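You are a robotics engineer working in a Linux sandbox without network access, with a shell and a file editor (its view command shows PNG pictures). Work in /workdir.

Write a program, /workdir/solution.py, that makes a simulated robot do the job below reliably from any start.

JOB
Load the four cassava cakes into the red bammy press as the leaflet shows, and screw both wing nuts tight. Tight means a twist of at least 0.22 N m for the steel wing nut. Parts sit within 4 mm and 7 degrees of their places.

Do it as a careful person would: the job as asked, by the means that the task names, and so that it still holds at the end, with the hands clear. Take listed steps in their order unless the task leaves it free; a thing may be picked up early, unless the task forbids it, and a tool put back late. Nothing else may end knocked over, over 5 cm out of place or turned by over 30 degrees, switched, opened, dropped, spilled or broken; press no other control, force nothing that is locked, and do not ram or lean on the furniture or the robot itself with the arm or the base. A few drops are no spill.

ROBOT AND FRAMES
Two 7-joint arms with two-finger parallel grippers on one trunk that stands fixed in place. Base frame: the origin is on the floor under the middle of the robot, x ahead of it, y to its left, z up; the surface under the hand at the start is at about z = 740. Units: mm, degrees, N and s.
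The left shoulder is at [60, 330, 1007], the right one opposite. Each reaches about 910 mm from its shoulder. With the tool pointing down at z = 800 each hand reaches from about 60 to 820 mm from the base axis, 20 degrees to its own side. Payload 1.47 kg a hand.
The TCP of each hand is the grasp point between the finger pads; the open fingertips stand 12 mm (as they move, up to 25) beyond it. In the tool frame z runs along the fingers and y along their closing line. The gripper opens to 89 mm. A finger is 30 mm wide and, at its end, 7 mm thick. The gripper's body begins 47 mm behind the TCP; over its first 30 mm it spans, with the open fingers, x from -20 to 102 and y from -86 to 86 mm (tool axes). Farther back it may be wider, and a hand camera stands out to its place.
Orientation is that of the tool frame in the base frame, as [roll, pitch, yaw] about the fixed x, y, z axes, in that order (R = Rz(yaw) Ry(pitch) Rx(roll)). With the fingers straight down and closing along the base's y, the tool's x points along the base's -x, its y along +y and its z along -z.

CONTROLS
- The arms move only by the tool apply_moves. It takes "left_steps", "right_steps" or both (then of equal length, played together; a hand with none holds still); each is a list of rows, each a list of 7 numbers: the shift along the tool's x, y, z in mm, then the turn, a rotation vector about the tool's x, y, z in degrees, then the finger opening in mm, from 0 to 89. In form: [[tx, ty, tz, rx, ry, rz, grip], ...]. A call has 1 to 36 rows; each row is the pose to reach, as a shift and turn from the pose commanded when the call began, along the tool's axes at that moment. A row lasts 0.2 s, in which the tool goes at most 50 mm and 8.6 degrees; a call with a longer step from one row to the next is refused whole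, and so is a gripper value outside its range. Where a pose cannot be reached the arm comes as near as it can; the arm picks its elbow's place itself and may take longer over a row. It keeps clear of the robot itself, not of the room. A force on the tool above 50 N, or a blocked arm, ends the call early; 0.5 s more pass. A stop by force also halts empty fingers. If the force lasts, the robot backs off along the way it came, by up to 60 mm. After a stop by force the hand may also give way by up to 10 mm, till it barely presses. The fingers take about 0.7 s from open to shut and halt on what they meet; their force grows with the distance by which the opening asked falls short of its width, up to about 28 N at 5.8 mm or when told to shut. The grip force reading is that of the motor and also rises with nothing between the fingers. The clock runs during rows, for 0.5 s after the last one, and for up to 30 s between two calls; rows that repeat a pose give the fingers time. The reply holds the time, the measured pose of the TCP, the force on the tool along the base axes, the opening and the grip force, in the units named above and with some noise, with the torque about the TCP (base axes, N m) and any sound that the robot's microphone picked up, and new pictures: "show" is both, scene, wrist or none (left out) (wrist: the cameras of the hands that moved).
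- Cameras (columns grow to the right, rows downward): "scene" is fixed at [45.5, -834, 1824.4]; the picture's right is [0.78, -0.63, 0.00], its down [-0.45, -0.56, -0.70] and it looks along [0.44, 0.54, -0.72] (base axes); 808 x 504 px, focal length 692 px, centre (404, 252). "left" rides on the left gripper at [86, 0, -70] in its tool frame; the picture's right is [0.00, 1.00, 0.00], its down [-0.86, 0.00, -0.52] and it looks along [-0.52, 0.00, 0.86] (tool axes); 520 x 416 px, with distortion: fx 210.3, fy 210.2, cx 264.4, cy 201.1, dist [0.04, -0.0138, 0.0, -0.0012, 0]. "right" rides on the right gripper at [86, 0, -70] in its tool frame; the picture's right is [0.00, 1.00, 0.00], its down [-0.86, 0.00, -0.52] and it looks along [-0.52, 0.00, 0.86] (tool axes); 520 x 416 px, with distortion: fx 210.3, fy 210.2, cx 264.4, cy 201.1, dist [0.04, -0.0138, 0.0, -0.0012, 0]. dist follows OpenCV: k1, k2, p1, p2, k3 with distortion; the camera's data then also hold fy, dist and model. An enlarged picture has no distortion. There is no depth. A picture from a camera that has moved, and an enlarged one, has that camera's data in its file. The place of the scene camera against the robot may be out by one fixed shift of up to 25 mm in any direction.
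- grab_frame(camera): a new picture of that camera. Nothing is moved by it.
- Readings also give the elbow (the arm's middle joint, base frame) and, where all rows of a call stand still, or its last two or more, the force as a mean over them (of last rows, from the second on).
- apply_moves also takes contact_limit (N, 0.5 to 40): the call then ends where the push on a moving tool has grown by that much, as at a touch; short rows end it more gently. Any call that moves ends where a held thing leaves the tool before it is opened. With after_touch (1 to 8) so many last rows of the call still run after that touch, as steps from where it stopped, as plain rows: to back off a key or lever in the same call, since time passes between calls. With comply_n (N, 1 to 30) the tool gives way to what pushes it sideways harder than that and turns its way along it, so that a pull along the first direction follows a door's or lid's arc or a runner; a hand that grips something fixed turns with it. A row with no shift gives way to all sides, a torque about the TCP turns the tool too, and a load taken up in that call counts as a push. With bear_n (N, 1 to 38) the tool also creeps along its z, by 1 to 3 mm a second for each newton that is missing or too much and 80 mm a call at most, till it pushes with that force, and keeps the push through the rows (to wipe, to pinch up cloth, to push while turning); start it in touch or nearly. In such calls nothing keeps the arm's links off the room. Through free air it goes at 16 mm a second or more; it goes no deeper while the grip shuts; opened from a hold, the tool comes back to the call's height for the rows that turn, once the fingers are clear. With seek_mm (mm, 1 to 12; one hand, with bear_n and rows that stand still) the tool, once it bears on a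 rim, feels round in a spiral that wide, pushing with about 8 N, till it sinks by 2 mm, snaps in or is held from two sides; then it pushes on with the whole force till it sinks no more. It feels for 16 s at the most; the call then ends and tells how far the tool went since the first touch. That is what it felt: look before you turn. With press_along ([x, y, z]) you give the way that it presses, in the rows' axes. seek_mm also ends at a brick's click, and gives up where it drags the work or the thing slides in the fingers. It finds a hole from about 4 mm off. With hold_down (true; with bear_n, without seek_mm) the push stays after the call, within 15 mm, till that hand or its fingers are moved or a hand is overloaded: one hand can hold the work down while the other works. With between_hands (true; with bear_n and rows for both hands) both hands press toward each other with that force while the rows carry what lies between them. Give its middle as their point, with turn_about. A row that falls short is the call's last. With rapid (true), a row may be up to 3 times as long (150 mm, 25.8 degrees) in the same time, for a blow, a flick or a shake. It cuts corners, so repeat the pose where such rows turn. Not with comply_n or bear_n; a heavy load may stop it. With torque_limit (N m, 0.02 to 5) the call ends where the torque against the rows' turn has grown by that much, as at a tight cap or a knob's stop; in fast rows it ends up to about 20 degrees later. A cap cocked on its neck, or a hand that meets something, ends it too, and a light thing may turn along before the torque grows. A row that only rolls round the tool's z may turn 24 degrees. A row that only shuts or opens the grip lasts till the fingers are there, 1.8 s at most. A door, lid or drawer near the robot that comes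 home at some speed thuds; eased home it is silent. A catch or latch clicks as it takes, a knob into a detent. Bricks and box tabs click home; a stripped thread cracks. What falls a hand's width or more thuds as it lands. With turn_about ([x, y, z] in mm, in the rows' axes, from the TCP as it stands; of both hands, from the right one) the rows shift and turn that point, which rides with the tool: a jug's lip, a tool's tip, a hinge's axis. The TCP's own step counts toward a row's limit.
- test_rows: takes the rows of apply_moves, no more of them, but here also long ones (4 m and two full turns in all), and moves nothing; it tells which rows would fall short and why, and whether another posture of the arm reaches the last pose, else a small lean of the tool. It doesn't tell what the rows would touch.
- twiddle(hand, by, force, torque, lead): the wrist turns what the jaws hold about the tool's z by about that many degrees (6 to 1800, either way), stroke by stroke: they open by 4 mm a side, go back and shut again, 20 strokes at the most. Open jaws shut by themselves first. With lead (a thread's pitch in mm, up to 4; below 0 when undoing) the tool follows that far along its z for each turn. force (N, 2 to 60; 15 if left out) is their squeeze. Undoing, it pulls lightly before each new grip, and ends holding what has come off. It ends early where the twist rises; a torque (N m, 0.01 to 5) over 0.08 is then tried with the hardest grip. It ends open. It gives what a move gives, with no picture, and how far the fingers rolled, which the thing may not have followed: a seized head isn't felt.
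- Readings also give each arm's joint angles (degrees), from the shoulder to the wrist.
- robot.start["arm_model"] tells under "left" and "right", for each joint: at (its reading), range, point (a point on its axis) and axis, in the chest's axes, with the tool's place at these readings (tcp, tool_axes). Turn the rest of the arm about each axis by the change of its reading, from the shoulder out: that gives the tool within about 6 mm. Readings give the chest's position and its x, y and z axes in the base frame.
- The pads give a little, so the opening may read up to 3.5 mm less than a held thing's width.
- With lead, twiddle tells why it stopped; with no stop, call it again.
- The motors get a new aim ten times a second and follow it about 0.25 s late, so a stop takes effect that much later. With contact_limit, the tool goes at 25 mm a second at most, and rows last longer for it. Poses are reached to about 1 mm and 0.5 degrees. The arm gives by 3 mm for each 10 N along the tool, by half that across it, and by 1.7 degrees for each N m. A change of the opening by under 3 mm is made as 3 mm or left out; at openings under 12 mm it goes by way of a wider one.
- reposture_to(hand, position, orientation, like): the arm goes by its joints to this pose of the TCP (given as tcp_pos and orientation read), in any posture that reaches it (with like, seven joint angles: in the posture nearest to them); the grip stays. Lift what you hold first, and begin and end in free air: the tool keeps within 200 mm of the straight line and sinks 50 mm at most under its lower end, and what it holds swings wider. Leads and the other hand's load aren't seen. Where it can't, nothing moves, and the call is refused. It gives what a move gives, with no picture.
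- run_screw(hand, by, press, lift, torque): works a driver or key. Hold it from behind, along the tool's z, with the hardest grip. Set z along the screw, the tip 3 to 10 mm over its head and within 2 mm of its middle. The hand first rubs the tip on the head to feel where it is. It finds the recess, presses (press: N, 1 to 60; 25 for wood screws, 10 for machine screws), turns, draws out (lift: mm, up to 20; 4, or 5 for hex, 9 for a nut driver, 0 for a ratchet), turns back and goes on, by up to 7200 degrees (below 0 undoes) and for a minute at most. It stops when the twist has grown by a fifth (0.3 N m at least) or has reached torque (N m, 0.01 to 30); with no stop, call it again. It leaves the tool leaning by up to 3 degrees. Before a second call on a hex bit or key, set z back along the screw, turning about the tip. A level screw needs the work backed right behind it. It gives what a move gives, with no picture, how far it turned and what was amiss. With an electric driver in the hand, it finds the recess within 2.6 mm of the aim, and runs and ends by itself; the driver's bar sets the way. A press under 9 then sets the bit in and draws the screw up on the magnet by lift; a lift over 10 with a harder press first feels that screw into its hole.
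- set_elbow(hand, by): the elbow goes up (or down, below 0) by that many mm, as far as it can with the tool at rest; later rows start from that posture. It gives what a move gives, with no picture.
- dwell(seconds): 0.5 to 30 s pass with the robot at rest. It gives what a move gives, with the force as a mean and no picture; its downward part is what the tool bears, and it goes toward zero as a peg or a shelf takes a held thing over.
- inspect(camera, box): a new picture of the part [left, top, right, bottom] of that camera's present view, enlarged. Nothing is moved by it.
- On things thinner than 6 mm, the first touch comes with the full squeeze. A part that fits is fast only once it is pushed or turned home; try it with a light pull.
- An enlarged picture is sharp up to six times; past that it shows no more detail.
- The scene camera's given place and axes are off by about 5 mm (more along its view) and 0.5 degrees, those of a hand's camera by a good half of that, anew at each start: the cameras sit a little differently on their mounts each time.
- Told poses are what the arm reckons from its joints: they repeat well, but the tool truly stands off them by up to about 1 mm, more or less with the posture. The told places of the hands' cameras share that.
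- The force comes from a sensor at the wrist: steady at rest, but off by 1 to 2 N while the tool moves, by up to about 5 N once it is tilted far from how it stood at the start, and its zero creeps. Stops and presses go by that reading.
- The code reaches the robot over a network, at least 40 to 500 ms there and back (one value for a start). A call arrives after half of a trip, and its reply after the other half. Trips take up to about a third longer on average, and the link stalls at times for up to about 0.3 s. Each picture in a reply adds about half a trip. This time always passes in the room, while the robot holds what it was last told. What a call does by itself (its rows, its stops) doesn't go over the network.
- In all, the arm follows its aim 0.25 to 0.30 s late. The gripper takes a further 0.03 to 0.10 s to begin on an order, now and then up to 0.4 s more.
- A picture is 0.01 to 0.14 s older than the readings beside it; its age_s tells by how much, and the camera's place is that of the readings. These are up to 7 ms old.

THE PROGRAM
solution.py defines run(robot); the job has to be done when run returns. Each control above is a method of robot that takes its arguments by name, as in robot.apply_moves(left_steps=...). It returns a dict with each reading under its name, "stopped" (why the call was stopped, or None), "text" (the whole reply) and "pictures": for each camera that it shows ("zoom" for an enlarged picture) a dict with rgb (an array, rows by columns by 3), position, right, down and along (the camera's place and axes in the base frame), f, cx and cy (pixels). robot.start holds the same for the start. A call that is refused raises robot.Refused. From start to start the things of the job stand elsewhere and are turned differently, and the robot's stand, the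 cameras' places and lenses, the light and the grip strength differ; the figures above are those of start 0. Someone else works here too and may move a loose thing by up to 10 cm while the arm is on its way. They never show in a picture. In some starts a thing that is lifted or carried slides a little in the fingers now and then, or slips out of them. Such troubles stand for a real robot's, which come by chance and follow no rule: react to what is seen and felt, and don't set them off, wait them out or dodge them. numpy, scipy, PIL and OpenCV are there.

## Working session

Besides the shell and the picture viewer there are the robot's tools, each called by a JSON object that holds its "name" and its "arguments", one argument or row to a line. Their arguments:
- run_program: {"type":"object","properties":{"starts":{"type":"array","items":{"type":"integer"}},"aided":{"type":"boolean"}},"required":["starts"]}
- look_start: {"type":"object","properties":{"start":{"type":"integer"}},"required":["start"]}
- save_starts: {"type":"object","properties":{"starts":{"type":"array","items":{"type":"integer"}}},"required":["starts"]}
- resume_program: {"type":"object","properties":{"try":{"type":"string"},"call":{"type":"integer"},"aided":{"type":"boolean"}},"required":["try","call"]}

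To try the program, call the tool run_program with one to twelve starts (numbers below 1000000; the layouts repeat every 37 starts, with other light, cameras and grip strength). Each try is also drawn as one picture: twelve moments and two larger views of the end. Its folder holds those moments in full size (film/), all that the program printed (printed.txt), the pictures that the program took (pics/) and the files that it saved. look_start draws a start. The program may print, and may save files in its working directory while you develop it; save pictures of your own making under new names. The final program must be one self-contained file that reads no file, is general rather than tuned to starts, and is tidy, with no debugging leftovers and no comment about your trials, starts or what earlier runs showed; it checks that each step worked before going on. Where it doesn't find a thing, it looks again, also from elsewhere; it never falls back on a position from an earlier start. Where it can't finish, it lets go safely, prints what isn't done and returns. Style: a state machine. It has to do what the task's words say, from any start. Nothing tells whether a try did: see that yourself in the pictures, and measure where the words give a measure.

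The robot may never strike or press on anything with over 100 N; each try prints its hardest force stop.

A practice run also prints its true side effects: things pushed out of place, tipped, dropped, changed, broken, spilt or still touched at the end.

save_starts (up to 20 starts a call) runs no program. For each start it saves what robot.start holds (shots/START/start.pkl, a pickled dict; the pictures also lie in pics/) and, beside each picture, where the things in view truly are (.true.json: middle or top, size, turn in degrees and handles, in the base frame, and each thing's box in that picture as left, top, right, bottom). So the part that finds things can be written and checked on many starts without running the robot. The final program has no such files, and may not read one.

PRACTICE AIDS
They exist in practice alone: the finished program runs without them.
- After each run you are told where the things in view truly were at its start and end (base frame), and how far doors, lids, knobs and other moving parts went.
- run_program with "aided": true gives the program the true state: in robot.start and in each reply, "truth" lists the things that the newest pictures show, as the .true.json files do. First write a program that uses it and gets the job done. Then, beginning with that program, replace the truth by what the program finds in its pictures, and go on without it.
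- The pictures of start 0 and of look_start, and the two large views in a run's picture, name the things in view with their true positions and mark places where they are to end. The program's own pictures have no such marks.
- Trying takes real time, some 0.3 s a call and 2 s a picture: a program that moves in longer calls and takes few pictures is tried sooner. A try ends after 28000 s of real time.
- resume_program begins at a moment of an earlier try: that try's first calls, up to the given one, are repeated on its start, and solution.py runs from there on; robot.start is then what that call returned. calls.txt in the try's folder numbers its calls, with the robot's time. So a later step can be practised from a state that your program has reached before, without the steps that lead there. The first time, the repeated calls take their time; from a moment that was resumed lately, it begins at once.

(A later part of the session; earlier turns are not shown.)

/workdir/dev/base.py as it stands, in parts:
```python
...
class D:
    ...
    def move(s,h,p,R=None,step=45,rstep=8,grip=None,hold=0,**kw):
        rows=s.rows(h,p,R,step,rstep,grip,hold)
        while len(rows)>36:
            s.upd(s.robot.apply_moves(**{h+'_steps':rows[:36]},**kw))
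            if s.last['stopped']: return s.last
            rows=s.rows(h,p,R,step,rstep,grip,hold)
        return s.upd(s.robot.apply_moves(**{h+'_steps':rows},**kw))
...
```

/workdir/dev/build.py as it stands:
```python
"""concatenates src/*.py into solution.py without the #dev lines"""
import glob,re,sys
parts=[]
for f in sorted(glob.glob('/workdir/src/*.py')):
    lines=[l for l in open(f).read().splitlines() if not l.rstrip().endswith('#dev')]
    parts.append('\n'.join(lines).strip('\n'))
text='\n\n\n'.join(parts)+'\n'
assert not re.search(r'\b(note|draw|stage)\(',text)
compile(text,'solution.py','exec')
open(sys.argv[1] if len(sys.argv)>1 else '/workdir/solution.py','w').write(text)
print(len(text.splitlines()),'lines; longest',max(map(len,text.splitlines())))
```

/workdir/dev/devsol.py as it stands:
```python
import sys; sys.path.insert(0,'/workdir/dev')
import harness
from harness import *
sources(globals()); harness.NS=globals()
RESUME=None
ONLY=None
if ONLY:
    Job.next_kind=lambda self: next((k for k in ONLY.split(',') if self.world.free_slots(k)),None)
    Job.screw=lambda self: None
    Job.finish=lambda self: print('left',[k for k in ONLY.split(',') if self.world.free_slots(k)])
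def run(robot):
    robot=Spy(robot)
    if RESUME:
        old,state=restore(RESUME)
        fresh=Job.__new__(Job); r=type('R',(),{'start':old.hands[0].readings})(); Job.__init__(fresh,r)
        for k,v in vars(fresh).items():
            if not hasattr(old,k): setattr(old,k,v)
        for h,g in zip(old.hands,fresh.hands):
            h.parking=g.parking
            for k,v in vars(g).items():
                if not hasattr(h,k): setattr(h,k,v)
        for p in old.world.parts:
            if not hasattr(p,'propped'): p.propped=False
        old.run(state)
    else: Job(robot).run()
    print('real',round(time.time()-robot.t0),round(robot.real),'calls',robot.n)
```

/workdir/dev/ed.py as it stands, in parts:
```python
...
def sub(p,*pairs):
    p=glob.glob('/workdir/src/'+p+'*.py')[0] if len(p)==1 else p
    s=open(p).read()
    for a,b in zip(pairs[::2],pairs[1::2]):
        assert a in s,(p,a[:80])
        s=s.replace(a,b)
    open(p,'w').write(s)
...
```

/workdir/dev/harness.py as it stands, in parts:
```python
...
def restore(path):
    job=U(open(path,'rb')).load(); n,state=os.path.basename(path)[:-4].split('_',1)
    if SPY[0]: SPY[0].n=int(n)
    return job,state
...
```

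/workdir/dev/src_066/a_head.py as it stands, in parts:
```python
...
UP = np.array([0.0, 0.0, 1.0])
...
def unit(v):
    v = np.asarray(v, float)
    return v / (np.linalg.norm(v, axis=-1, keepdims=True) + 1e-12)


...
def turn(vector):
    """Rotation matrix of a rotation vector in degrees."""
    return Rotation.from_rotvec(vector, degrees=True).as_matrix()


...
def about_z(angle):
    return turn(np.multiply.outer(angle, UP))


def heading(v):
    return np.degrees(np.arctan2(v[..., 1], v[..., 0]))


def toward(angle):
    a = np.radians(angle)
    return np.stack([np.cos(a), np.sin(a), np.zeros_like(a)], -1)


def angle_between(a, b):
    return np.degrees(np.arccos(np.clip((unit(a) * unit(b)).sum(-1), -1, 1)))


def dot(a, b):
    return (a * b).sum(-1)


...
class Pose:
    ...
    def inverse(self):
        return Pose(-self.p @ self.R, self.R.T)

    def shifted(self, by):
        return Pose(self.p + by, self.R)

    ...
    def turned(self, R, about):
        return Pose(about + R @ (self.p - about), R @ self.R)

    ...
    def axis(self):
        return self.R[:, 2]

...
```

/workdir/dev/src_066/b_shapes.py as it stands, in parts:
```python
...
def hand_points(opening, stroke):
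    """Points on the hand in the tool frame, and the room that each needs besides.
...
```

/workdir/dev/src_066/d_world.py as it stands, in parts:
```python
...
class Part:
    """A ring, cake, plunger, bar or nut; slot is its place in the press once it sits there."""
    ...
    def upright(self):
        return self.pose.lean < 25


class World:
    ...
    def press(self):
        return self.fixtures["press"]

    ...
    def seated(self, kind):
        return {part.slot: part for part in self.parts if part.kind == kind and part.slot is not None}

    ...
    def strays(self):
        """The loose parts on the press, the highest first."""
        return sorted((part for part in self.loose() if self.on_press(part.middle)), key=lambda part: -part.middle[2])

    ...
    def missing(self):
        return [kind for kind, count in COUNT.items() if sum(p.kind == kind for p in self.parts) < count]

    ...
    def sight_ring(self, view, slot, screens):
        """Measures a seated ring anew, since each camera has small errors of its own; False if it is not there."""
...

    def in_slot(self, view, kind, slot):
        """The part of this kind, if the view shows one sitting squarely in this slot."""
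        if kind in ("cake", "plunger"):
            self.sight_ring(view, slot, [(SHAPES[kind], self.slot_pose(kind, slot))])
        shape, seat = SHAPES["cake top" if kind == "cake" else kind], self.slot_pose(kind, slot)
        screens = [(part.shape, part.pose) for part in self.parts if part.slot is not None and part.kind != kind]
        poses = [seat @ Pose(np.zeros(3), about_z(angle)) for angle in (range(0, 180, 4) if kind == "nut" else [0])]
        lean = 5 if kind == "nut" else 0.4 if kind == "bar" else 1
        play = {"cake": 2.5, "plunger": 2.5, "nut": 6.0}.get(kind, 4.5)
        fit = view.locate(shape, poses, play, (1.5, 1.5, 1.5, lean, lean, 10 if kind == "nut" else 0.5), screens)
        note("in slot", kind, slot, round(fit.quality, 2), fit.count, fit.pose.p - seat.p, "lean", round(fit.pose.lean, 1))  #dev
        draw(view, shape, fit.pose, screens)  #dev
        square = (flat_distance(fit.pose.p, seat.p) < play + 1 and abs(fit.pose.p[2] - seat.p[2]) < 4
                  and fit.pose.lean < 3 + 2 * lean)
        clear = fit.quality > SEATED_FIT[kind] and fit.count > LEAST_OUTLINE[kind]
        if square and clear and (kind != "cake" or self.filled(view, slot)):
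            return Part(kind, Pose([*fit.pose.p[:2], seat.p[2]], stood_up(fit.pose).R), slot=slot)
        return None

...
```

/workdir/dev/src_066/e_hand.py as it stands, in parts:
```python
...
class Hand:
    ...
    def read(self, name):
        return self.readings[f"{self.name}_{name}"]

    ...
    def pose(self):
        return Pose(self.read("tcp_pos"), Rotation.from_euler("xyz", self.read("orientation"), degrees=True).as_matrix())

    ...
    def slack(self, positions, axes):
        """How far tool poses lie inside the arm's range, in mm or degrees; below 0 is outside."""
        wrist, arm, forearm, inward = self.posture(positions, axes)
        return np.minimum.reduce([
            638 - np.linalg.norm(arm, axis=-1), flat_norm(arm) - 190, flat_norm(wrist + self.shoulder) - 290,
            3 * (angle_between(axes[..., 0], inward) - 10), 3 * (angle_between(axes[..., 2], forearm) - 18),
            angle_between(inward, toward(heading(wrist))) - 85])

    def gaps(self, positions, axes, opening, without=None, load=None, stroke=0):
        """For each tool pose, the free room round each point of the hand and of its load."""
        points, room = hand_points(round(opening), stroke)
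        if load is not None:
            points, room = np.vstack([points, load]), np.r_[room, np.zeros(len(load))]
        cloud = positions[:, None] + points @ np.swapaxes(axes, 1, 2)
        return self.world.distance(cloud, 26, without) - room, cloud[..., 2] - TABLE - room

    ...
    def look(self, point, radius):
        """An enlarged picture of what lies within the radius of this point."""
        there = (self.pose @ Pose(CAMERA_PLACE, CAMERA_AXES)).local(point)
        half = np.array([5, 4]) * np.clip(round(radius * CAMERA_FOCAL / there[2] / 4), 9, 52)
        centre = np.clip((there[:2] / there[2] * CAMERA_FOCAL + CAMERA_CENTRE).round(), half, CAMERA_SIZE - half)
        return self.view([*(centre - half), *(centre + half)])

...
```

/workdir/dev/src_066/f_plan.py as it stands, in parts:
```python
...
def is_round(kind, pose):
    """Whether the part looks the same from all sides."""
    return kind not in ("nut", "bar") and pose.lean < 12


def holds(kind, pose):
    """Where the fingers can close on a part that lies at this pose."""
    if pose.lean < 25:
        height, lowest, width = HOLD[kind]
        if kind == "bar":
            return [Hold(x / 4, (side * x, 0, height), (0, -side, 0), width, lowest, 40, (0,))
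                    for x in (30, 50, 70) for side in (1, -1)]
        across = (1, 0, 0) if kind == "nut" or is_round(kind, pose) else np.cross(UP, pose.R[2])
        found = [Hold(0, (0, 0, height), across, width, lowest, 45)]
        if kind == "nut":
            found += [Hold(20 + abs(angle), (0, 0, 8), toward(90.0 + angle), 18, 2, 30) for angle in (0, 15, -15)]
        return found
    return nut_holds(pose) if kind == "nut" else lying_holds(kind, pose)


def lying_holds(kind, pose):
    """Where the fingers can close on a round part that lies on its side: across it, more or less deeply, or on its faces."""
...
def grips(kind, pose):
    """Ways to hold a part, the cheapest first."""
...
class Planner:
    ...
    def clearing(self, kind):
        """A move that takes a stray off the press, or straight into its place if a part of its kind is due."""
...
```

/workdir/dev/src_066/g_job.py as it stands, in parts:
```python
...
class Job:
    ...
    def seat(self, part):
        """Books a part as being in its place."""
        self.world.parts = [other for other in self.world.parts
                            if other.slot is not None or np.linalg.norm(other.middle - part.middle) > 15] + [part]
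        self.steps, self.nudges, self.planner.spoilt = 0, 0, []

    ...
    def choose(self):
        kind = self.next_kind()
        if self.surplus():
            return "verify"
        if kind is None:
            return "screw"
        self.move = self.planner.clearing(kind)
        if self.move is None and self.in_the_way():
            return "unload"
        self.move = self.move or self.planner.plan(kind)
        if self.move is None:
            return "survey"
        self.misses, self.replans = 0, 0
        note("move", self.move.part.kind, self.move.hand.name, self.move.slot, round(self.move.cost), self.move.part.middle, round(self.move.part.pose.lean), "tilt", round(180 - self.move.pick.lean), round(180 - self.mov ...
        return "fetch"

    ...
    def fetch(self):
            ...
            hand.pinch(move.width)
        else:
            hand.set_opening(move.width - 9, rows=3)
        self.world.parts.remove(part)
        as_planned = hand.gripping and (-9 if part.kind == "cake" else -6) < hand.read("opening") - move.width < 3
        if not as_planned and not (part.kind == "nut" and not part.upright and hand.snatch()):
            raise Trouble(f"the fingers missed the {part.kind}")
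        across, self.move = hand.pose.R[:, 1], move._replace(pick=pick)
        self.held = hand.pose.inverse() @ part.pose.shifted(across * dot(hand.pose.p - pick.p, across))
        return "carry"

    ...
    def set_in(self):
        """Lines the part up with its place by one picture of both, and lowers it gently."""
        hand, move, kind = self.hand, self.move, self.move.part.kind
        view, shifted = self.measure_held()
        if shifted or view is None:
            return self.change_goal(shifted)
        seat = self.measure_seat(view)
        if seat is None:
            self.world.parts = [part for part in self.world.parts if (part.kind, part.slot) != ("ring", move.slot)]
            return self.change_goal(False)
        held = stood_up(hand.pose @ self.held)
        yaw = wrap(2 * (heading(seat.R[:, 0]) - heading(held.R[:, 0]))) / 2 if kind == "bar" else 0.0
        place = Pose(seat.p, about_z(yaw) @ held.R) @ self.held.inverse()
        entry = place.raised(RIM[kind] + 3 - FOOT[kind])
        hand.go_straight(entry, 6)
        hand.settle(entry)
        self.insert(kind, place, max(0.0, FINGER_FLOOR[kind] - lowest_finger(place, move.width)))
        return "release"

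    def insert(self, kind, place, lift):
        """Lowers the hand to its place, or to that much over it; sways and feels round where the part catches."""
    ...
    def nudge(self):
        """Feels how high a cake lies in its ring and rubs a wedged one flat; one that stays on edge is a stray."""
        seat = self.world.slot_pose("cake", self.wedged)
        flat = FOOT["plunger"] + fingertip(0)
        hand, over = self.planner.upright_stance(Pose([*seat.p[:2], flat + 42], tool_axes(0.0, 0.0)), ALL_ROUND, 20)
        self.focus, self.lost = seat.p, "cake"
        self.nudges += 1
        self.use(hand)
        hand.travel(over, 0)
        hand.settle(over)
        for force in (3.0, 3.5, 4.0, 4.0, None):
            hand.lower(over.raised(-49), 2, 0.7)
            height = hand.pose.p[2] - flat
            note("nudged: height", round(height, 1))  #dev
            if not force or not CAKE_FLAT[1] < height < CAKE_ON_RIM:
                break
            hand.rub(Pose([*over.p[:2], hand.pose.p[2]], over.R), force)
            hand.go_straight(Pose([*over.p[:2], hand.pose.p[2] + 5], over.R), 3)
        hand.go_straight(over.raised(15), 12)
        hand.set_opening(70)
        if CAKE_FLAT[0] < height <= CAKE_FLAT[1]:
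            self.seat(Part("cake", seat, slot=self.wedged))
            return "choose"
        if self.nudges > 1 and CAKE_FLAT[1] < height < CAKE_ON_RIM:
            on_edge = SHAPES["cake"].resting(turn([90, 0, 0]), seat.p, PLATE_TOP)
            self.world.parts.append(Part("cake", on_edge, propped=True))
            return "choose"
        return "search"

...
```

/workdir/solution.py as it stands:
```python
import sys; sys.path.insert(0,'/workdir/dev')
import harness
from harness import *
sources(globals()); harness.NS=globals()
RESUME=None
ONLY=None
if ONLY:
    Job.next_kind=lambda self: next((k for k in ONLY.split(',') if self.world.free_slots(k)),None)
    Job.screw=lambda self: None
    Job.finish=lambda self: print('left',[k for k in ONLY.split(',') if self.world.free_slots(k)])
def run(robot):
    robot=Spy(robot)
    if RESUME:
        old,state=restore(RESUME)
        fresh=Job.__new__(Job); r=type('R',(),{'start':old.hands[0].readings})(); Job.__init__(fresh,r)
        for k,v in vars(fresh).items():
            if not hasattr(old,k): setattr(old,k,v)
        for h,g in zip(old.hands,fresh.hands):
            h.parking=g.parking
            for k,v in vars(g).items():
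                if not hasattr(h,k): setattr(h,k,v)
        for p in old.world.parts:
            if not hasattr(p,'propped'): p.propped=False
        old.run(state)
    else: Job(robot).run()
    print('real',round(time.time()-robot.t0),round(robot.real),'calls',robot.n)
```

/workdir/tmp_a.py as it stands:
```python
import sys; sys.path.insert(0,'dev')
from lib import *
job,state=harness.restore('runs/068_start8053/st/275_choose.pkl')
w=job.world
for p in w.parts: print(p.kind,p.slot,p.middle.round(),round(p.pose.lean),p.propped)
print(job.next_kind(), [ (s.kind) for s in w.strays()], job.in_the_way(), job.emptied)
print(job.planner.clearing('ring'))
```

```bash
cd /workdir; sed -n 1,120p src/b_shapes.py | head -5; grep -n 'PLATE_TOP\|RIM_TOP\|SEATS\|STUDS' src/b_shapes.py | head -20; grep -n '"ring"\|"cake"\|"seat"' src/b_shapes.py; cat >> tmp_a.py <<'E'
import numpy as np
S=sys.modules[type(job).__module__]
r=w.strays()[0]
print('axis',r.pose.axis.round(2),'press heading',S.heading(w.press.R[:,0]), 'foot', r.pose.p.round(1))
for g in S.grips('ring',r.pose)[:12]:
    t=r.pose@g.tool
    out=[]
    for h in job.hands:
        a,b=h.gaps(t.p[None],t.R[None],g.width+8,r,stroke=8)
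        out.append((round(float(a.min()),1),round(float(h.slack(t.p,t.R)))))
    print(round(g.cost),round(S.heading(t.R[:,1])),round(180-t.lean),out)
E
python tmp_a.py 2>&1 | tail -13 | cut -c1-200
```

```text
# ---------------------------------------------------------------- shapes of the parts

def prism(corners, low, high, axes=(0, 1, 2)):
112:    edges = rectangle(172, 17, 0, 1, 5.0) + rectangle(172, 17, 18, 1, 5.0) + [circle(5.25, 18, x) for x in STUDS]
123:    (x, y), plate, rim, tip = PLATE_HALF, PLATE_TOP - TABLE, RIM_TOP - TABLE, STUD_TOP - TABLE
125:    solids += [drum(30.5, plate, rim, seat) for seat in SEATS] + [drum(4.0, plate, tip, stud) for stud in STUDS]
127:    return Shape(solids, [circle(r, rim, seat) for seat in SEATS for r in (26.25, 30.45)])
162:    "bar holes": Shape([block((-172, 172), (-17, 17), (0, 18))], [circle(5.25, 18, x) for x in STUDS]),
153:    "ring": Shape([drum(25.5, 0, 36)], [circle(r, h) for r in (25.4, 22.4) for h in (0, 36)],
155:    "cake": cake_shape(),
164:    "seat": Shape([drum(30.5, -7, 0)], [circle(r, 0) for r in (26.25, 30.45)]),
axis [-0.24 -0.05  0.97] press heading 90.08481625087288 foot [ 599.9 -309.5  767.7]
0 101 0 [(-6.7, -2), (-6.7, -121)]
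0 -79 0 [(-6.7, 69), (-6.7, -121)]
2 101 5 [(-6.3, 2), (-6.3, -111)]
2 101 5 [(-7.5, -5), (-7.5, -132)]
2 -79 5 [(-7.5, 90), (-7.5, -132)]
2 -79 5 [(-6.3, 46), (-6.3, -111)]
5 101 10 [(-7.1, 8), (-7.1, -101)]
5 101 10 [(-6.2, -7), (-6.2, -143)]
5 -79 10 [(-6.2, 85), (-6.2, -143)]
5 -79 10 [(-7.1, 23), (-7.1, -101)]
10 101 20 [(-7.3, -25), (-7.3, -83)]
10 101 20 [(-5.7, -10), (-5.7, -167)]
```

```bash
cd /workdir; cat dev/ed.py | head -30; cat > tmp_b.py <<'E'
import sys; sys.path.insert(0,'dev')
from ed import *
sub('f','''            found += [Hold(20 + abs(angle), (0, 0, 8), toward(90.0 + angle), 18, 2, 30) for angle in (0, 15, -15)]
''','''            found += [Hold(20 + abs(angle), (0, 0, 8), toward(90.0 + angle), 18, 2, 30) for angle in (0, 15, -15)]
        elif not is_round(kind, pose):
            # Pads that close against its lean set it upright.
            found += [Hold(60 + abs(angle), (0, 0, height), about_z(90.0 + angle) @ across, width, lowest, 10, (0,))
                      for angle in (0, 30, -30)]
''')
sub('g','''        self.held = hand.pose.inverse() @ part.pose.shifted(across * dot(hand.pose.p - pick.p, across))
''','''        askew = (90 - angle_between(part.pose.axis, across)) * part.upright
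        squared = part.pose.turned(turn(askew * unit(np.cross(across, part.pose.axis))), pick.p)
        self.held = hand.pose.inverse() @ squared.shifted(across * dot(hand.pose.p - pick.p, across))
''','''            self.world.parts = [part for part in self.world.parts if (part.kind, part.slot) != ("ring", move.slot)]
''','''            self.world.lose_ring(move.slot)
''','''        if CAKE_FLAT[0] < height <= CAKE_FLAT[1]:
            self.seat(Part("cake", seat, slot=self.wedged))
            return "choose"
''','''        if CAKE_FLAT[0] < height <= CAKE_FLAT[1]:
            self.seat(Part("cake", seat, slot=self.wedged))
            if self.world.sight_ring(hand.look(seat.p + 20 * UP, 50), self.wedged, []):
                return "choose"
            self.world.lose_ring(self.wedged)
            self.lost = "ring"
            return "search"
''')
sub('d','''    def in_slot(self, view, kind, slot):
''','''    def lose_ring(self, slot):
        """Forgets a ring that has left its seat; its cake then counts as lying loose on the press."""
        self.parts = [part for part in self.parts if (part.kind, part.slot) != ("ring", slot)]
        if slot in self.seated("cake"):
            self.seated("cake")[slot].slot = None

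    def in_slot(self, view, kind, slot):
''')
E
python tmp_b.py; grep -n 'def unit' -A4 src/a_head.py; grep -n 'def turn\b\|def turn(' -A6 src/a_head.py; grep -n 'def turned' -A4 src/a_head.py; cat dev/res.sh; python tmp_a.py 2>&1 | sed -n 16,19p | cut -c1-300
```

```text
import glob
def sub(p,*pairs):
    p=glob.glob('/workdir/src/'+p+'*.py')[0] if len(p)==1 else p
    s=open(p).read()
    for a,b in zip(pairs[::2],pairs[1::2]):
        assert a in s,(p,a[:80])
        s=s.replace(a,b)
    open(p,'w').write(s)
def between(p,a,b,new):
    p=glob.glob('/workdir/src/'+p+'*.py')[0]
    s=open(p).read(); i=s.index(a); j=s.index(b,i) if b else len(s)
    open(p,'w').write(s[:i]+new+s[j:])
42:def unit(v):
43-    v = np.asarray(v, float)
44-    return v / (np.linalg.norm(v, axis=-1, keepdims=True) + 1e-12)
45-
46-
51:def turn(vector):
52-    """Rotation matrix of a rotation vector in degrees."""
53-    return Rotation.from_rotvec(vector, degrees=True).as_matrix()
54-
55-
56-def turn_vector(matrix):
57-    return Rotation.from_matrix(matrix).as_rotvec(degrees=True)
121:    def turned(self, R, about):
122-        return Pose(about + R @ (self.p - about), R @ self.R)
123-
124-    def gap(self, other):
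125-        """Distance and angle to another pose."""
#!/bin/bash
# res.sh [pickle] [kinds] -> writes the dev solution.py, resuming from that state / only those kinds
cp /workdir/dev/devsol.py /workdir/solution.py
[ -n "$1" ] && sed -i "s#^RESUME=None#RESUME='$(realpath $1)'#" /workdir/solution.py
[ -n "$2" ] && sed -i "s#^ONLY=None#ONLY='$2'#" /workdir/solution.py
grep -E '^(RESUME|ONLY)' /workdir/solution.py
ring ['ring'] [] set()
Move(cost=np.float64(92.63255403465017), hand=<lib.Hand object at 0x7fa9aea40ad0>, part=<lib.Part object at 0x7fa9ae9b6d00>, width=51, opening=65, pick=<lib.Pose object at 0x7fa9ae8f3f50>, place=<lib.Pose object at 0x7fa9ae8ec290>, slot=None)
axis [-0.24 -0.05  0.97] press heading 90.08481625087288 foot [ 599.9 -309.5  767.7]
0 101 0 [(-6.7, -2), (-6.7, -121)]
```

```bash
cd /workdir; dev/res.sh runs/068_start8053/st/161_nudge.pkl
```

```text
RESUME='/workdir/runs/068_start8053/st/161_nudge.pkl'
ONLY=None
```

{"name": "resume_program", "arguments": {
  "try": "068_start8053",
  "call": 161,
  "aided": true
}}

```text
start 8053: the program ran to its end; ended at 983 s after 333 calls; force stops 0; side effects: none; picture: runs/069_start8053/film.png
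truly, at the start (base frame, mm): press ring middle [626.0, 76.0, 758.0], turned -134.0 degrees; cassava cake middle [551.0, -521.0, 755.0], turned -85.0 degrees; wooden plunger middle [516.0, 42.0, 760.0], turned -4.0 degrees; press ring middle [681.0, -7.0, 758.0], turned -40.0 degrees; cassava cake middle [558.0, -601.0, 755.0], turned -85.0 degrees; wooden plunger middle [670.0, -167.0, 760.0], turned -117.0 degrees; press ring middle [712.0, 150.0, 758.0], turned -155.0 degrees; cassava cake middle [631.0, -514.0, 755.0], turned -85.0 degrees; wooden plunger middle [663.0, -273.0, 760.0], turned -100.0 degrees; press ring middle [634.0, 215.0, 758.0], turned 175.0 degrees; cassava cake middle [638.0, -594.0, 755.0], turned -85.0 degrees; wooden plunger middle [676.0, -361.0, 760.0], turned -90.0 degrees; press bar middle [455.0, -238.0, 749.0], turned -64.0 degrees; steel wing nut middle [749.0, 73.0, 749.0], turned 129.0 degrees; steel wing nut middle [709.0, -429.0, 751.0], turned -95.0 degrees
truly, at the end (base frame, mm): press ring middle [595.0, -245.0, 778.0], turned 177.0 degrees; wooden plunger middle [594.0, -312.0, 802.0], turned -44.0 degrees; press ring middle [593.0, -312.0, 778.0], turned -85.0 degrees; wooden plunger middle [595.0, -113.0, 802.0], turned -107.0 degrees; press ring middle [594.0, -180.0, 778.0], turned -176.0 degrees; wooden plunger middle [595.0, -180.0, 802.0], turned -90.0 degrees; press ring middle [594.0, -113.0, 778.0], turned 146.0 degrees; wooden plunger middle [595.0, -245.0, 802.0], turned -80.0 degrees; press bar middle [592.0, -213.0, 831.0], turned -90.0 degrees; steel wing nut middle [593.0, -365.0, 851.0], turned 101.0 degrees; steel wing nut middle [593.0, -59.0, 851.0], turned -169.0 degrees; leaflet middle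 [892.0, -212.0, 873.0], turned -90.0 degrees
The press is loaded and both nuts are tight.
real 726 706 calls 494
```

```bash
cd /workdir; grep -h 'nudged\|bear_n' runs/069_start8053/log.txt | head -8 | cut -c1-170; dev/res.sh runs/068_start8053/st/222_set_in.pkl
```

```text
[167] # nudged: height 17.3
[168] r apply 24 {'bear_n': 3.0} t332 [592.2, -312.0, 822.1] [179.8, 0.1, 30.0] F [-0.3, 0.4, 3.4] op 0.0 0.0 17.4 q [3, 22, -1, 113, 0, 45, -28] 
[170] # nudged: height 16.5
[171] r apply 24 {'bear_n': 3.5} t341 [592.4, -311.4, 820.1] [179.6, -0.2, 29.9] F [-1.1, 0.2, 4.7] op 0.0 0.0 17.5 q [2, 22, 0, 113, 0, 44, -28] 
[173] # nudged: height -0.2
[267] r apply 2 {'bear_n': 4.5, 'seek_mm': 4} t520 [593.3, -59.6, 874.7] [179.0, -0.5, 30.2] F [0.7, 0.8, 0.6] op 30.5 39.6 22.8 q [22, 29, 6, 93, -5, 57, 0] stopped in r
RESUME='/workdir/runs/068_start8053/st/222_set_in.pkl'
ONLY=None
```

{"name": "resume_program", "arguments": {
  "try": "068_start8053",
  "call": 222,
  "aided": true
}}

```text
start 8053: the program ran to its end; ended at 757 s after 130 calls; force stops 1, the hardest at 59 N; side effects: none; picture: runs/070_start8053/film.png
truly, at the start (base frame, mm): press ring middle [626.0, 76.0, 758.0], turned -134.0 degrees; cassava cake middle [551.0, -521.0, 755.0], turned -85.0 degrees; wooden plunger middle [516.0, 42.0, 760.0], turned -4.0 degrees; press ring middle [681.0, -7.0, 758.0], turned -40.0 degrees; cassava cake middle [558.0, -601.0, 755.0], turned -85.0 degrees; wooden plunger middle [670.0, -167.0, 760.0], turned -117.0 degrees; press ring middle [712.0, 150.0, 758.0], turned -155.0 degrees; cassava cake middle [631.0, -514.0, 755.0], turned -85.0 degrees; wooden plunger middle [663.0, -273.0, 760.0], turned -100.0 degrees;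 press ring middle [634.0, 215.0, 758.0], turned 175.0 degrees; cassava cake middle [638.0, -594.0, 755.0], turned -85.0 degrees; wooden plunger middle [676.0, -361.0, 760.0], turned -90.0 degrees; press bar middle [455.0, -238.0, 749.0], turned -64.0 degrees; steel wing nut middle [749.0, 73.0, 749.0], turned 129.0 degrees; steel wing nut middle [709.0, -429.0, 751.0], turned -95.0 degrees
truly, at the end (base frame, mm): press ring middle [594.0, -246.0, 778.0], turned 178.0 degrees; wooden plunger middle [564.0, 88.0, 760.0], turned -4.0 degrees; press ring middle [595.0, -311.0, 784.0], turned -61.0 degrees; cassava cake middle [598.0, -310.0, 771.0], turned -19.0 degrees; wooden plunger middle [594.0, -113.0, 802.0], turned -106.0 degrees; press ring middle [594.0, -180.0, 778.0], turned -176.0 degrees; wooden plunger middle [595.0, -180.0, 802.0], turned -90.0 degrees; press ring middle [594.0, -113.0, 778.0], turned 146.0 degrees; wooden plunger middle [595.0, -245.0, 802.0], turned -81.0 degrees; press bar middle [455.0, -238.0, 749.0], turned -64.0 degrees; steel wing nut middle [749.0, 73.0, 749.0], turned 129.0 degrees; steel wing nut middle [709.0, -429.0, 751.0], turned -95.0 degrees; blue enamel tray middle [595.0, -557.0, 746.0], turned -85.0 degrees
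Not done: ring 1 is not in its place; cake 1 is not in its place; plunger 1 is not in its place; bar 1 is not in its place; nut 1 is not in its place; nut 2 is not in its place; nut 1 is not down and tight; nut 2 is not down and tight.
real 378 238 calls 352
```

```bash
cd /workdir; grep -v '^\[[0-9]*\] [rl] ' runs/070_start8053/log.txt | grep -v 'propped' | head -50 | cut -c1-190; grep 'propped' runs/070_start8053/log.txt | awk '{print $NF, $0}' | sort -rn | head -5 | cut -c1-200
```

```text
[222] == set_in real 0
[223] # held 0.91 125 [-0.93  0.22 -0.2 ] lean 0.2
[223] # target 0.28 141 [3.99 1.2  1.07]
[223] # new goal None [564.58  87.6  784.09] 3
[223] == carry real 1
[224] == set_down real 7
[225] # held 0.92 119 [-0.08 -0.51  0.16] lean 2.6
[227] == release real 12
[229] == check real 14
[230] == choose real 15
[230] # move cake right None 17 [ 592.48 -311.95  771.  ] 0 tilt 0 0
[230] == fetch real 15
[233] # pick shift [0 0 0] False
[233] == search real 20
[235] # missing ['ring', 'cake']
[237] # missing ['ring', 'cake']
[240] # missing ['ring', 'cake']
[240] == choose real 47
[240] == survey real 47
[263] # missing ['cake'] n[747  68]89 n[ 709 -430]0 p[564  88]0 b[ 454 -239]0 r[ 595 -311]15
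[263] == choose real 135
[263] == survey real 136
[284] # missing ['cake'] n[750  73]89 n[ 709 -430]0 p[564  88]0 r[ 596 -313]14 b[ 455 -238]0
[284] == choose real 188
[284] == survey real 189
[304] # missing ['cake'] n[750  72]89 n[ 709 -430]0 p[564  88]0 r[ 595 -311]15 b[ 455 -238]0
[304] == choose real 243
[304] == survey real 244
[324] # missing ['cake'] n[750  72]89 n[ 709 -429]0 p[564  88]0 r[ 595 -311]15 b[ 455 -238]0
[324] == choose real 301
[324] == survey real 301
[348] # missing ['cake'] n[747  68]89 n[ 709 -430]0 p[564  88]0 r[ 595 -312]14 b[ 454 -239]0
[348] == choose real 362
0.82 [263] # propped ring [(0.97, 40), (0.97, 157), (1.0, 47)] [ 595.22 -311.4   782.7 ] 15 gap -1.1 merit 0.82
0.81 [263] # propped ring [(0.98, 41), (0.94, 158), (1.0, 49)] [ 595.23 -311.4   782.73] 15 gap -1.1 merit 0.81
0.81 [263] # propped ring [(0.95, 40), (0.94, 159), (1.0, 49)] [ 595.23 -311.4   782.69] 15 gap -1.1 merit 0.81
0.81 [263] # propped ring [(0.95, 40), (0.94, 159), (1.0, 49)] [ 595.23 -311.39  782.7 ] 15 gap -1.1 merit 0.81
0.81 [263] # propped ring [(0.95, 40), (0.94, 159), (1.0, 49)] [ 595.23 -311.39  782.7 ] 15 gap -1.1 merit 0.81
```

```bash
cd /workdir; cat > tmp_a.py <<'E'
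import sys; sys.path.insert(0,'dev')
from lib import *
import numpy as np
for n in (263,284,304):
  job,state=harness.restore(f'runs/070_start8053/st/{n}_choose.pkl')
  w=job.world
  S=sys.modules[type(job).__module__]
  r=w.strays()[0]
  print('axis',r.pose.axis.round(2),'foot', r.pose.p.round(1), job.planner.clearing('ring') is not None)
  for g in S.grips('ring',r.pose):
    if g.cost<60 or g.cost>93: continue
    t=r.pose@g.tool
    h=job.hands[0]
    if h.slack(t.p,t.R)<0: continue
    out=[]
    for op in (59,65):
        a,b=h.gaps(t.p[None],t.R[None],op,r,stroke=8)
        pts,_=S.hand_points(op,8)
        out.append((round(float(a.min()),1),pts[a.argmin()].round()))
    print(round(g.cost),round(S.heading(t.R[:,1])),round(180-t.lean),t.p.round(),out)
E
python tmp_a.py 2>&1 | tail -40 | cut -c1-200; grep -n 'def hand_points' -A22 src/b_shapes.py
```

```text
62 10 5 [ 595. -314.  794.] [(0.0, array([-16., -26.,  25.])), (0.0, array([-16., -24.,  25.]))]
65 -170 10 [ 595. -314.  795.] [(0.1, array([16., 26., 25.])), (0.1, array([16., 28., 25.]))]
65 -170 10 [ 595. -312.  795.] [(0.1, array([-16.,  30.,  25.])), (0.1, array([-16.,  28.,  25.]))]
65 10 10 [ 595. -312.  795.] [(0.1, array([ 16., -30.,  25.])), (0.1, array([ 16., -28.,  25.]))]
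65 10 10 [ 595. -314.  795.] [(0.1, array([-16., -26.,  25.])), (0.1, array([-16., -28.,  25.]))]
90 -139 0 [ 595. -313.  792.] [(0.0, array([-16., -26.,  25.])), (0.0, array([-16., -24.,  25.]))]
90 41 0 [ 595. -313.  792.] [(0.0, array([16., 26., 25.])), (0.0, array([16., 24., 25.]))]
90 159 0 [ 595. -313.  792.] [(0.0, array([-16.,  26.,  25.])), (0.0, array([-16.,  28.,  25.]))]
90 -21 0 [ 595. -313.  792.] [(0.0, array([ 16., -26.,  25.])), (0.0, array([ 16., -28.,  25.]))]
92 -139 5 [ 595. -313.  794.] [(0.0, array([ 16., -22.,  25.])), (0.0, array([ 16., -24.,  25.]))]
92 -139 5 [ 595. -313.  794.] [(0.0, array([-16., -26.,  25.])), (0.0, array([-16., -24.,  25.]))]
92 41 5 [ 595. -313.  794.] [(0.0, array([16., 26., 25.])), (0.0, array([16., 24., 25.]))]
92 41 5 [ 595. -313.  794.] [(0.0, array([-16.,  22.,  25.])), (0.0, array([-16.,  24.,  25.]))]
92 159 5 [ 595. -314.  794.] [(0.0, array([16., 26., 25.])), (0.0, array([16., 28., 25.]))]
92 159 5 [ 595. -313.  794.] [(0.0, array([-16.,  30.,  25.])), (0.0, array([-16.,  28.,  25.]))]
92 -21 5 [ 595. -313.  794.] [(0.0, array([ 16., -30.,  25.])), (0.0, array([ 16., -28.,  25.]))]
92 -21 5 [ 595. -314.  794.] [(0.0, array([-16., -26.,  25.])), (0.0, array([-16., -28.,  25.]))]
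axis [-0.25 -0.07  0.97] foot [ 599.7 -309.4  766. ] False
60 -165 0 [ 594. -311.  792.] [(-0.0, array([-16., -22.,  25.])), (-0.0, array([-16.,  24.,  25.]))]
60 15 0 [ 594. -311.  792.] [(-0.0, array([16., 22., 25.])), (-0.0, array([ 16., -24.,  25.]))]
62 -165 5 [ 594. -311.  794.] [(-0.0, array([ 16., -26.,  25.])), (-0.0, array([ 16., -24.,  25.]))]
62 -165 5 [ 594. -311.  794.] [(-0.0, array([-16., -22.,  25.])), (-0.0, array([-16., -24.,  25.]))]
62 15 5 [ 594. -311.  794.] [(-0.0, array([16., 22., 25.])), (-0.0, array([16., 24., 25.]))]
62 15 5 [ 594. -311.  794.] [(-0.0, array([-16.,  26.,  25.])), (-0.0, array([-16.,  24.,  25.]))]
65 -165 10 [ 594. -312.  795.] [(0.0, array([ 16., -26.,  25.])), (0.0, array([ 16., -24.,  25.]))]
65 -165 10 [ 594. -310.  795.] [(0.0, array([-16., -26.,  25.])), (0.0, array([-16., -24.,  25.]))]
65 15 10 [ 594. -310.  795.] [(0.0, array([16., 26., 25.])), (0.0, array([16., 24., 25.]))]
65 15 10 [ 594. -312.  795.] [(0.0, array([-16.,  26.,  25.])), (0.0, array([-16.,  24.,  25.]))]
90 -134 0 [ 594. -311.  792.] [(-0.0, array([-16., -22.,  25.])), (-0.0, array([-16., -24.,  25.]))]
90 46 0 [ 594. -311.  792.] [(-0.0, array([16., 22., 25.])), (-0.0, array([16., 24., 25.]))]
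90 164 0 [ 594. -311.  792.] [(-0.0, array([-16.,  26.,  25.])), (-0.0, array([-16.,  24.,  25.]))]
90 -16 0 [ 594. -311.  792.] [(-0.0, array([ 16., -26.,  25.])), (-0.0, array([ 16., -24.,  25.]))]
92 -134 5 [ 594. -311.  794.] [(-1.4, array([ 25.,  42., -58.])), (-1.4, array([ 25.,  42., -58.]))]
92 -134 5 [ 594. -311.  794.] [(-0.0, array([-16., -26.,  25.])), (-0.0, array([-16., -24.,  25.]))]
92 46 5 [ 594. -311.  794.] [(-0.0, array([16., 26., 25.])), (-0.0, array([16., 24., 25.]))]
92 46 5 [ 594. -311.  794.] [(-1.4, array([-25., -42., -58.])), (-1.4, array([-25., -42., -58.]))]
92 164 5 [ 594. -311.  794.] [(-0.0, array([16., 26., 25.])), (-0.0, array([16., 24., 25.]))]
92 164 5 [ 594. -311.  794.] [(-0.0, array([-16.,  26.,  25.])), (-0.0, array([-16.,  24.,  25.]))]
92 -16 5 [ 594. -311.  794.] [(-0.0, array([ 16., -26.,  25.])), (-0.0, array([ 16., -24.,  25.]))]
92 -16 5 [ 594. -311.  794.] [(-0.0, array([-16., -26.,  25.])), (-0.0, array([-16., -24.,  25.]))]
201:def hand_points(opening, stroke):
202-    """Points on the hand in the tool frame, and the room that each needs besides.
203-
204-    They include the room through which each finger goes as it shuts by the stroke.
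205-    """
206-    fingers, span = finger_solids(opening), np.array([max(0, opening / 2 - stroke), opening / 2])
207-    between = [block((-PAD_HALF, PAD_HALF), sorted(side * span), (0, fingertip(18))) for side in (1, -1) if stroke]
208-    groups = ((skin(fingers[:2] + fingers[4:6] + between, 7), 0), (skin(fingers[2:4] + fingers[6:], 12), 3),
209-              (skin(PALM, 12), 5), (skin(FITTINGS, 17), 5), (skin(WRIST, 30), 14))
210-    return np.vstack([g[0] for g in groups]), np.concatenate([np.full(len(g[0]), g[1]) for g in groups])
211-
212-
```

```bash
cd /workdir; cat > tmp_b.py <<'E'
import sys; sys.path.insert(0,'dev')
from ed import *
sub('f','''about_z(90.0 + angle) @ across, width, lowest, 10, (0,))
''','''about_z(90.0 + angle) @ across, width, lowest + 6, 10, (0,))
''')
sub('d','''    def lose_ring(self, slot):
        """Forgets a ring that has left its seat; its cake then counts as lying loose on the press."""
        self.parts = [part for part in self.parts if (part.kind, part.slot) != ("ring", slot)]
        if slot in self.seated("cake"):
            self.seated("cake")[slot].slot = None
''','''    def lose_ring(self, slot):
        self.parts = [part for part in self.parts if (part.kind, part.slot) != ("ring", slot)]

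    def ringless(self):
        """The cakes whose rings have left their seats."""
        return [cake for slot, cake in self.seated("cake").items() if slot not in self.seated("ring")]
''')
sub('g','''            if self.world.sight_ring(hand.look(seat.p + 20 * UP, 50), self.wedged, []):
                return "choose"
            self.world.lose_ring(self.wedged)
            self.lost = "ring"
            return "search"
''','''            if not self.world.sight_ring(hand.look(seat.p + 20 * UP, 50), self.wedged, []):
                self.world.lose_ring(self.wedged)
            return "choose"
''','''        if kind is None:
            return "screw"
''','''        if kind is None:
            return "screw"
        for cake in self.world.ringless():
            if "ring" in self.world.missing():
                self.focus, self.lost, self.steps = cake.middle, "ring", self.steps + 4
                return "survey" if self.steps % 2 else "search"
            cake.slot = None
''')
E
python tmp_b.py
```

```text
(no output)
```

```bash
cd /workdir; cat > tmp_b.py <<'E'
import sys; sys.path.insert(0,'dev')
from ed import *
sub('d','''    def ringless(self):
        """The cakes whose rings have left their seats."""
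        return [cake for slot, cake in self.seated("cake").items() if slot not in self.seated("ring")]
''','''    def loosen_cakes(self):
        """A cake whose ring has left its seat counts as loose, as soon as it is known where that ring is."""
        for slot, cake in self.seated("cake").items():
            if slot not in self.seated("ring") and "ring" not in self.missing():
                cake.slot = None
''','''    def lose_ring(self, slot):
''','''    def forget_ring(self, slot):
''')
sub('g','''            if not self.world.sight_ring(hand.look(seat.p + 20 * UP, 50), self.wedged, []):
                self.world.lose_ring(self.wedged)
            return "choose"
''','''            if self.world.sight_ring(hand.look(seat.p + 20 * UP, 50), self.wedged, []):
                return "choose"
            self.world.forget_ring(self.wedged)
            self.lost = "ring"
            return "search"
''','''        for cake in self.world.ringless():
            if "ring" in self.world.missing():
                self.focus, self.lost, self.steps = cake.middle, "ring", self.steps + 4
                return "survey" if self.steps % 2 else "search"
            cake.slot = None
''','''        self.world.loosen_cakes()
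''','lose_ring','forget_ring')
E
python tmp_b.py; dev/res.sh runs/068_start8053/st/222_set_in.pkl
```

```text
RESUME='/workdir/runs/068_start8053/st/222_set_in.pkl'
ONLY=None
```

{"name": "resume_program", "arguments": {
  "try": "068_start8053",
  "call": 222,
  "aided": true
}}

```text
start 8053: the program ran to its end; ended at 1217 s after 374 calls; force stops 0; side effects: none; picture: runs/071_start8053/film.png
truly, at the start (base frame, mm): press ring middle [626.0, 76.0, 758.0], turned -134.0 degrees; cassava cake middle [551.0, -521.0, 755.0], turned -85.0 degrees; wooden plunger middle [516.0, 42.0, 760.0], turned -4.0 degrees; press ring middle [681.0, -7.0, 758.0], turned -40.0 degrees; cassava cake middle [558.0, -601.0, 755.0], turned -85.0 degrees; wooden plunger middle [670.0, -167.0, 760.0], turned -117.0 degrees; press ring middle [712.0, 150.0, 758.0], turned -155.0 degrees; cassava cake middle [631.0, -514.0, 755.0], turned -85.0 degrees; wooden plunger middle [663.0, -273.0, 760.0], turned -100.0 degrees; press ring middle [634.0, 215.0, 758.0], turned 175.0 degrees; cassava cake middle [638.0, -594.0, 755.0], turned -85.0 degrees; wooden plunger middle [676.0, -361.0, 760.0], turned -90.0 degrees; press bar middle [455.0, -238.0, 749.0], turned -64.0 degrees; steel wing nut middle [749.0, 73.0, 749.0], turned 129.0 degrees; steel wing nut middle [709.0, -429.0, 751.0], turned -95.0 degrees
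truly, at the end (base frame, mm): press ring middle [594.0, -246.0, 778.0], turned 178.0 degrees; wooden plunger middle [593.0, -312.0, 802.0], turned -44.0 degrees; press ring middle [593.0, -311.0, 778.0], turned -61.0 degrees; wooden plunger middle [595.0, -113.0, 802.0], turned -106.0 degrees; press ring middle [594.0, -180.0, 778.0], turned -177.0 degrees; wooden plunger middle [595.0, -180.0, 802.0], turned -91.0 degrees; press ring middle [594.0, -113.0, 778.0], turned 146.0 degrees; wooden plunger middle [595.0, -246.0, 802.0], turned -81.0 degrees; press bar middle [594.0, -213.0, 831.0], turned -90.0 degrees; steel wing nut middle [593.0, -59.0, 851.0], turned 65.0 degrees; steel wing nut middle [593.0, -365.0, 851.0], turned -4.0 degrees; leaflet middle [892.0, -212.0, 873.0], turned -90.0 degrees
The press is loaded and both nuts are tight.
real 824 741 calls 596
```

```bash
cd /workdir; grep -v '^\[[0-9]*\] [rl] ' runs/071_start8053/log.txt | grep -v 'propped\|==' | head -42 | cut -c1-170
```

```text
[223] # held 0.89 124 [-0.94  0.22 -0.12] lean 0.2
[223] # target 0.28 141 [3.89 1.2  1.06]
[223] # new goal None [564.56  87.61 784.14] 3
[225] # held 0.87 119 [-0.07 -0.66  0.09] lean 2.4
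[253] # missing ['ring'] n[748  69]89 n[ 709 -430]0 p[564  88]0 b[ 454 -239]0
[274] # missing [] n[749  73]89 n[ 709 -429]0 p[564  88]0 b[ 455 -238]0 n[810 -14]90 r[ 596 -311]14
[274] # move ring right None 79 [ 595.99 -311.41  784.39] 14 tilt 0 0
[276] # pick shift [-0.37  0.11  0.  ] [-0.  0. -0.] gap 9.9
[281] # held 0.93 193 [-0.21  2.43 -0.48] lean 0.9
[286] # move cake right None 17 [ 592.48 -311.95  771.  ] 0 tilt 0 0
[288] # pick shift [3.03 0.65 0.  ] [-0.  0. -0.] gap 4.1
[295] # held 0.95 91 [-0.11 -0.45  0.02] lean 0.1
[301] # move ring right 0 15 [415.9   52.88 758.  ] 0 tilt 0 0
[304] # pick shift [0.13 0.   0.  ] [ 0. -0.  0.] gap 12.0
[309] # held 0.94 195 [0.17 0.49 0.13] lean 0.5
[309] # target 0.94 68 [ 0.55  0.34 -0.13]
[314] # lowered: off [ 0.51 -0.17  0.1 ] lift 0.0
[317] # in slot ring 0 0.92 208 [0.91 0.18 0.15] lean 0.1
[317] # move cake right 0 16 [ 382.16 -601.97  751.  ] 0 tilt 0 0
[319] # pick shift [-0.17 -0.22  0.  ] [ 0. -0. -0.] gap 12.0
[326] # held 0.84 91 [ 0.64  0.27 -0.67] lean 0.4
[326] # target 0.89 151 [ 0.05 -0.14  0.32]
[330] # lowered: off [-0.48 -0.37  0.83] lift 29.0
[334] # target 0.97 183 [-0.14 -0.38  0.27]
[334] # in slot cake 0 1.0 45 [ 1.65 -0.63 -0.23] lean 0.1
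[334] # move plunger right 0 20 [564.2   87.58 760.  ] 0 tilt 5 5
[336] # pick shift [1.2  0.11 0.  ] [-0. -0. -0.] gap 12.0
[342] # held 0.91 138 [-0.76 -0.15  0.03] lean 1.5
[342] # target 0.89 138 [ 0.14 -0.23  0.33]
[345] # lowered: off [ 0.61 -0.88 -1.49] lift 0.0
[348] # target 0.9 162 [-0.55  0.64  0.45]
[348] # in slot plunger 0 0.97 137 [ 0.37 -0.52  0.64] lean 0.6
[348] # move bar right 0 20 [ 455.27 -238.42  749.  ] 0 tilt 0 0
[350] # stud 1.0 40 [ 0.76  0.04 -0.  ]
[351] # stud 0.86 69 [ 0.79  1.91 -0.  ]
[353] # pick shift [0.07 0.5  0.  ] [0. 0. 0.] gap 12.0
[358] # held 0.96 90 [-0.11 -0.17  1.55] lean 0.3
[363] # lowered: off [ 0.65  0.01 -1.  ] lift 0.0
[365] # wiggled: off [ 0.15 -0.79 -1.8 ]
[368] # in slot bar 0 0.82 188 [ 0.28 -0.87 -2.  ] lean 0.2
[368] # move nut left None 147 [750.24  72.73 748.96] 89 tilt 10 61
[371] # pick shift [-1.53 -0.74  0.  ] [-1.  1.  0.] gap 12.0
```

```bash
cd /workdir; python dev/build.py && python dev/lint.py; wc -l solution.py; grep -n '#dev\|note(\|draw(\|stage(\|truth\|open(\|pickle' solution.py | head; sed -n 1,40p solution.py; python -c "
import ast,sys
ast.parse(open('/workdir/solution.py').read()); import solution; print('ok')"
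```

```text
2274 lines; longest 125
unused __call__
unused __matmul__
[] []
2274 solution.py
"""Loads four cassava cakes into the bammy press and screws both wing nuts tight.

The order is the leaflet's: rings, cakes, plungers, bar, wing nuts. Every part is found
with the hand cameras by fitting its outline, measured again in the fingers, lowered under
a force limit and checked before the next one is fetched. Units are mm, degrees and N.
"""
from collections import namedtuple
from functools import lru_cache
from itertools import product

import cv2
import numpy as np
from scipy.optimize import least_squares, linear_sum_assignment
from scipy.spatial.transform import Rotation

UP = np.array([0.0, 0.0, 1.0])
TABLE = 740.0

# The press: heights in the base frame, places along its long axis.
PLATE_TOP, RIM_TOP, STUD_TOP = 760.0, 767.0, 849.5
PLATE_HALF = (178.0, 48.0)
SEATS = (-99.0, -33.0, 33.0, 99.0)
STUDS = (-153.0, 153.0)
DRAIN_RADIUS = 12.0
THREAD_PITCH = 1.25

# The leaflet stands on its lower edge and leans back.
LEAFLET_WIDTH, LEAFLET_DEPTH, LEAFLET_HEIGHT = 420.0, 193.0, 265.0
# How far from the press, ahead and to the sides, things can stand on the table.
WORKPLACE = np.array([355.0, 585.0])
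TRAY_HALF, TRAY_FLOOR, TRAY_TOP = 90.0, 744.0, 752.0

# The hand: half the width of a pad, and its camera in the tool frame.
PAD_HALF = 16.0
CAMERA_PLACE = np.array([86.0, 0.0, -70.0])
CAMERA_AXES = np.array([[0.0, 1.0, 0.0], [-0.856, 0.0, -0.517], [-0.517, 0.0, 0.856]]).T
CAMERA_FOCAL, CAMERA_CENTRE, CAMERA_SIZE = 212.0, np.array([262.0, 204.0]), np.array([520, 416])


# ---------------------------------------------------------------- geometry
ok
```

```bash
cd /workdir; cp solution.py dev/built_072.py; cp -r src dev/src_072; python -c "print([(n,n%37) for n in (9001,9006,9011,9016,9021,9033,9040)])"
```

```text
[(9001, 10), (9006, 15), (9011, 20), (9016, 25), (9021, 30), (9033, 5), (9040, 12)]
```

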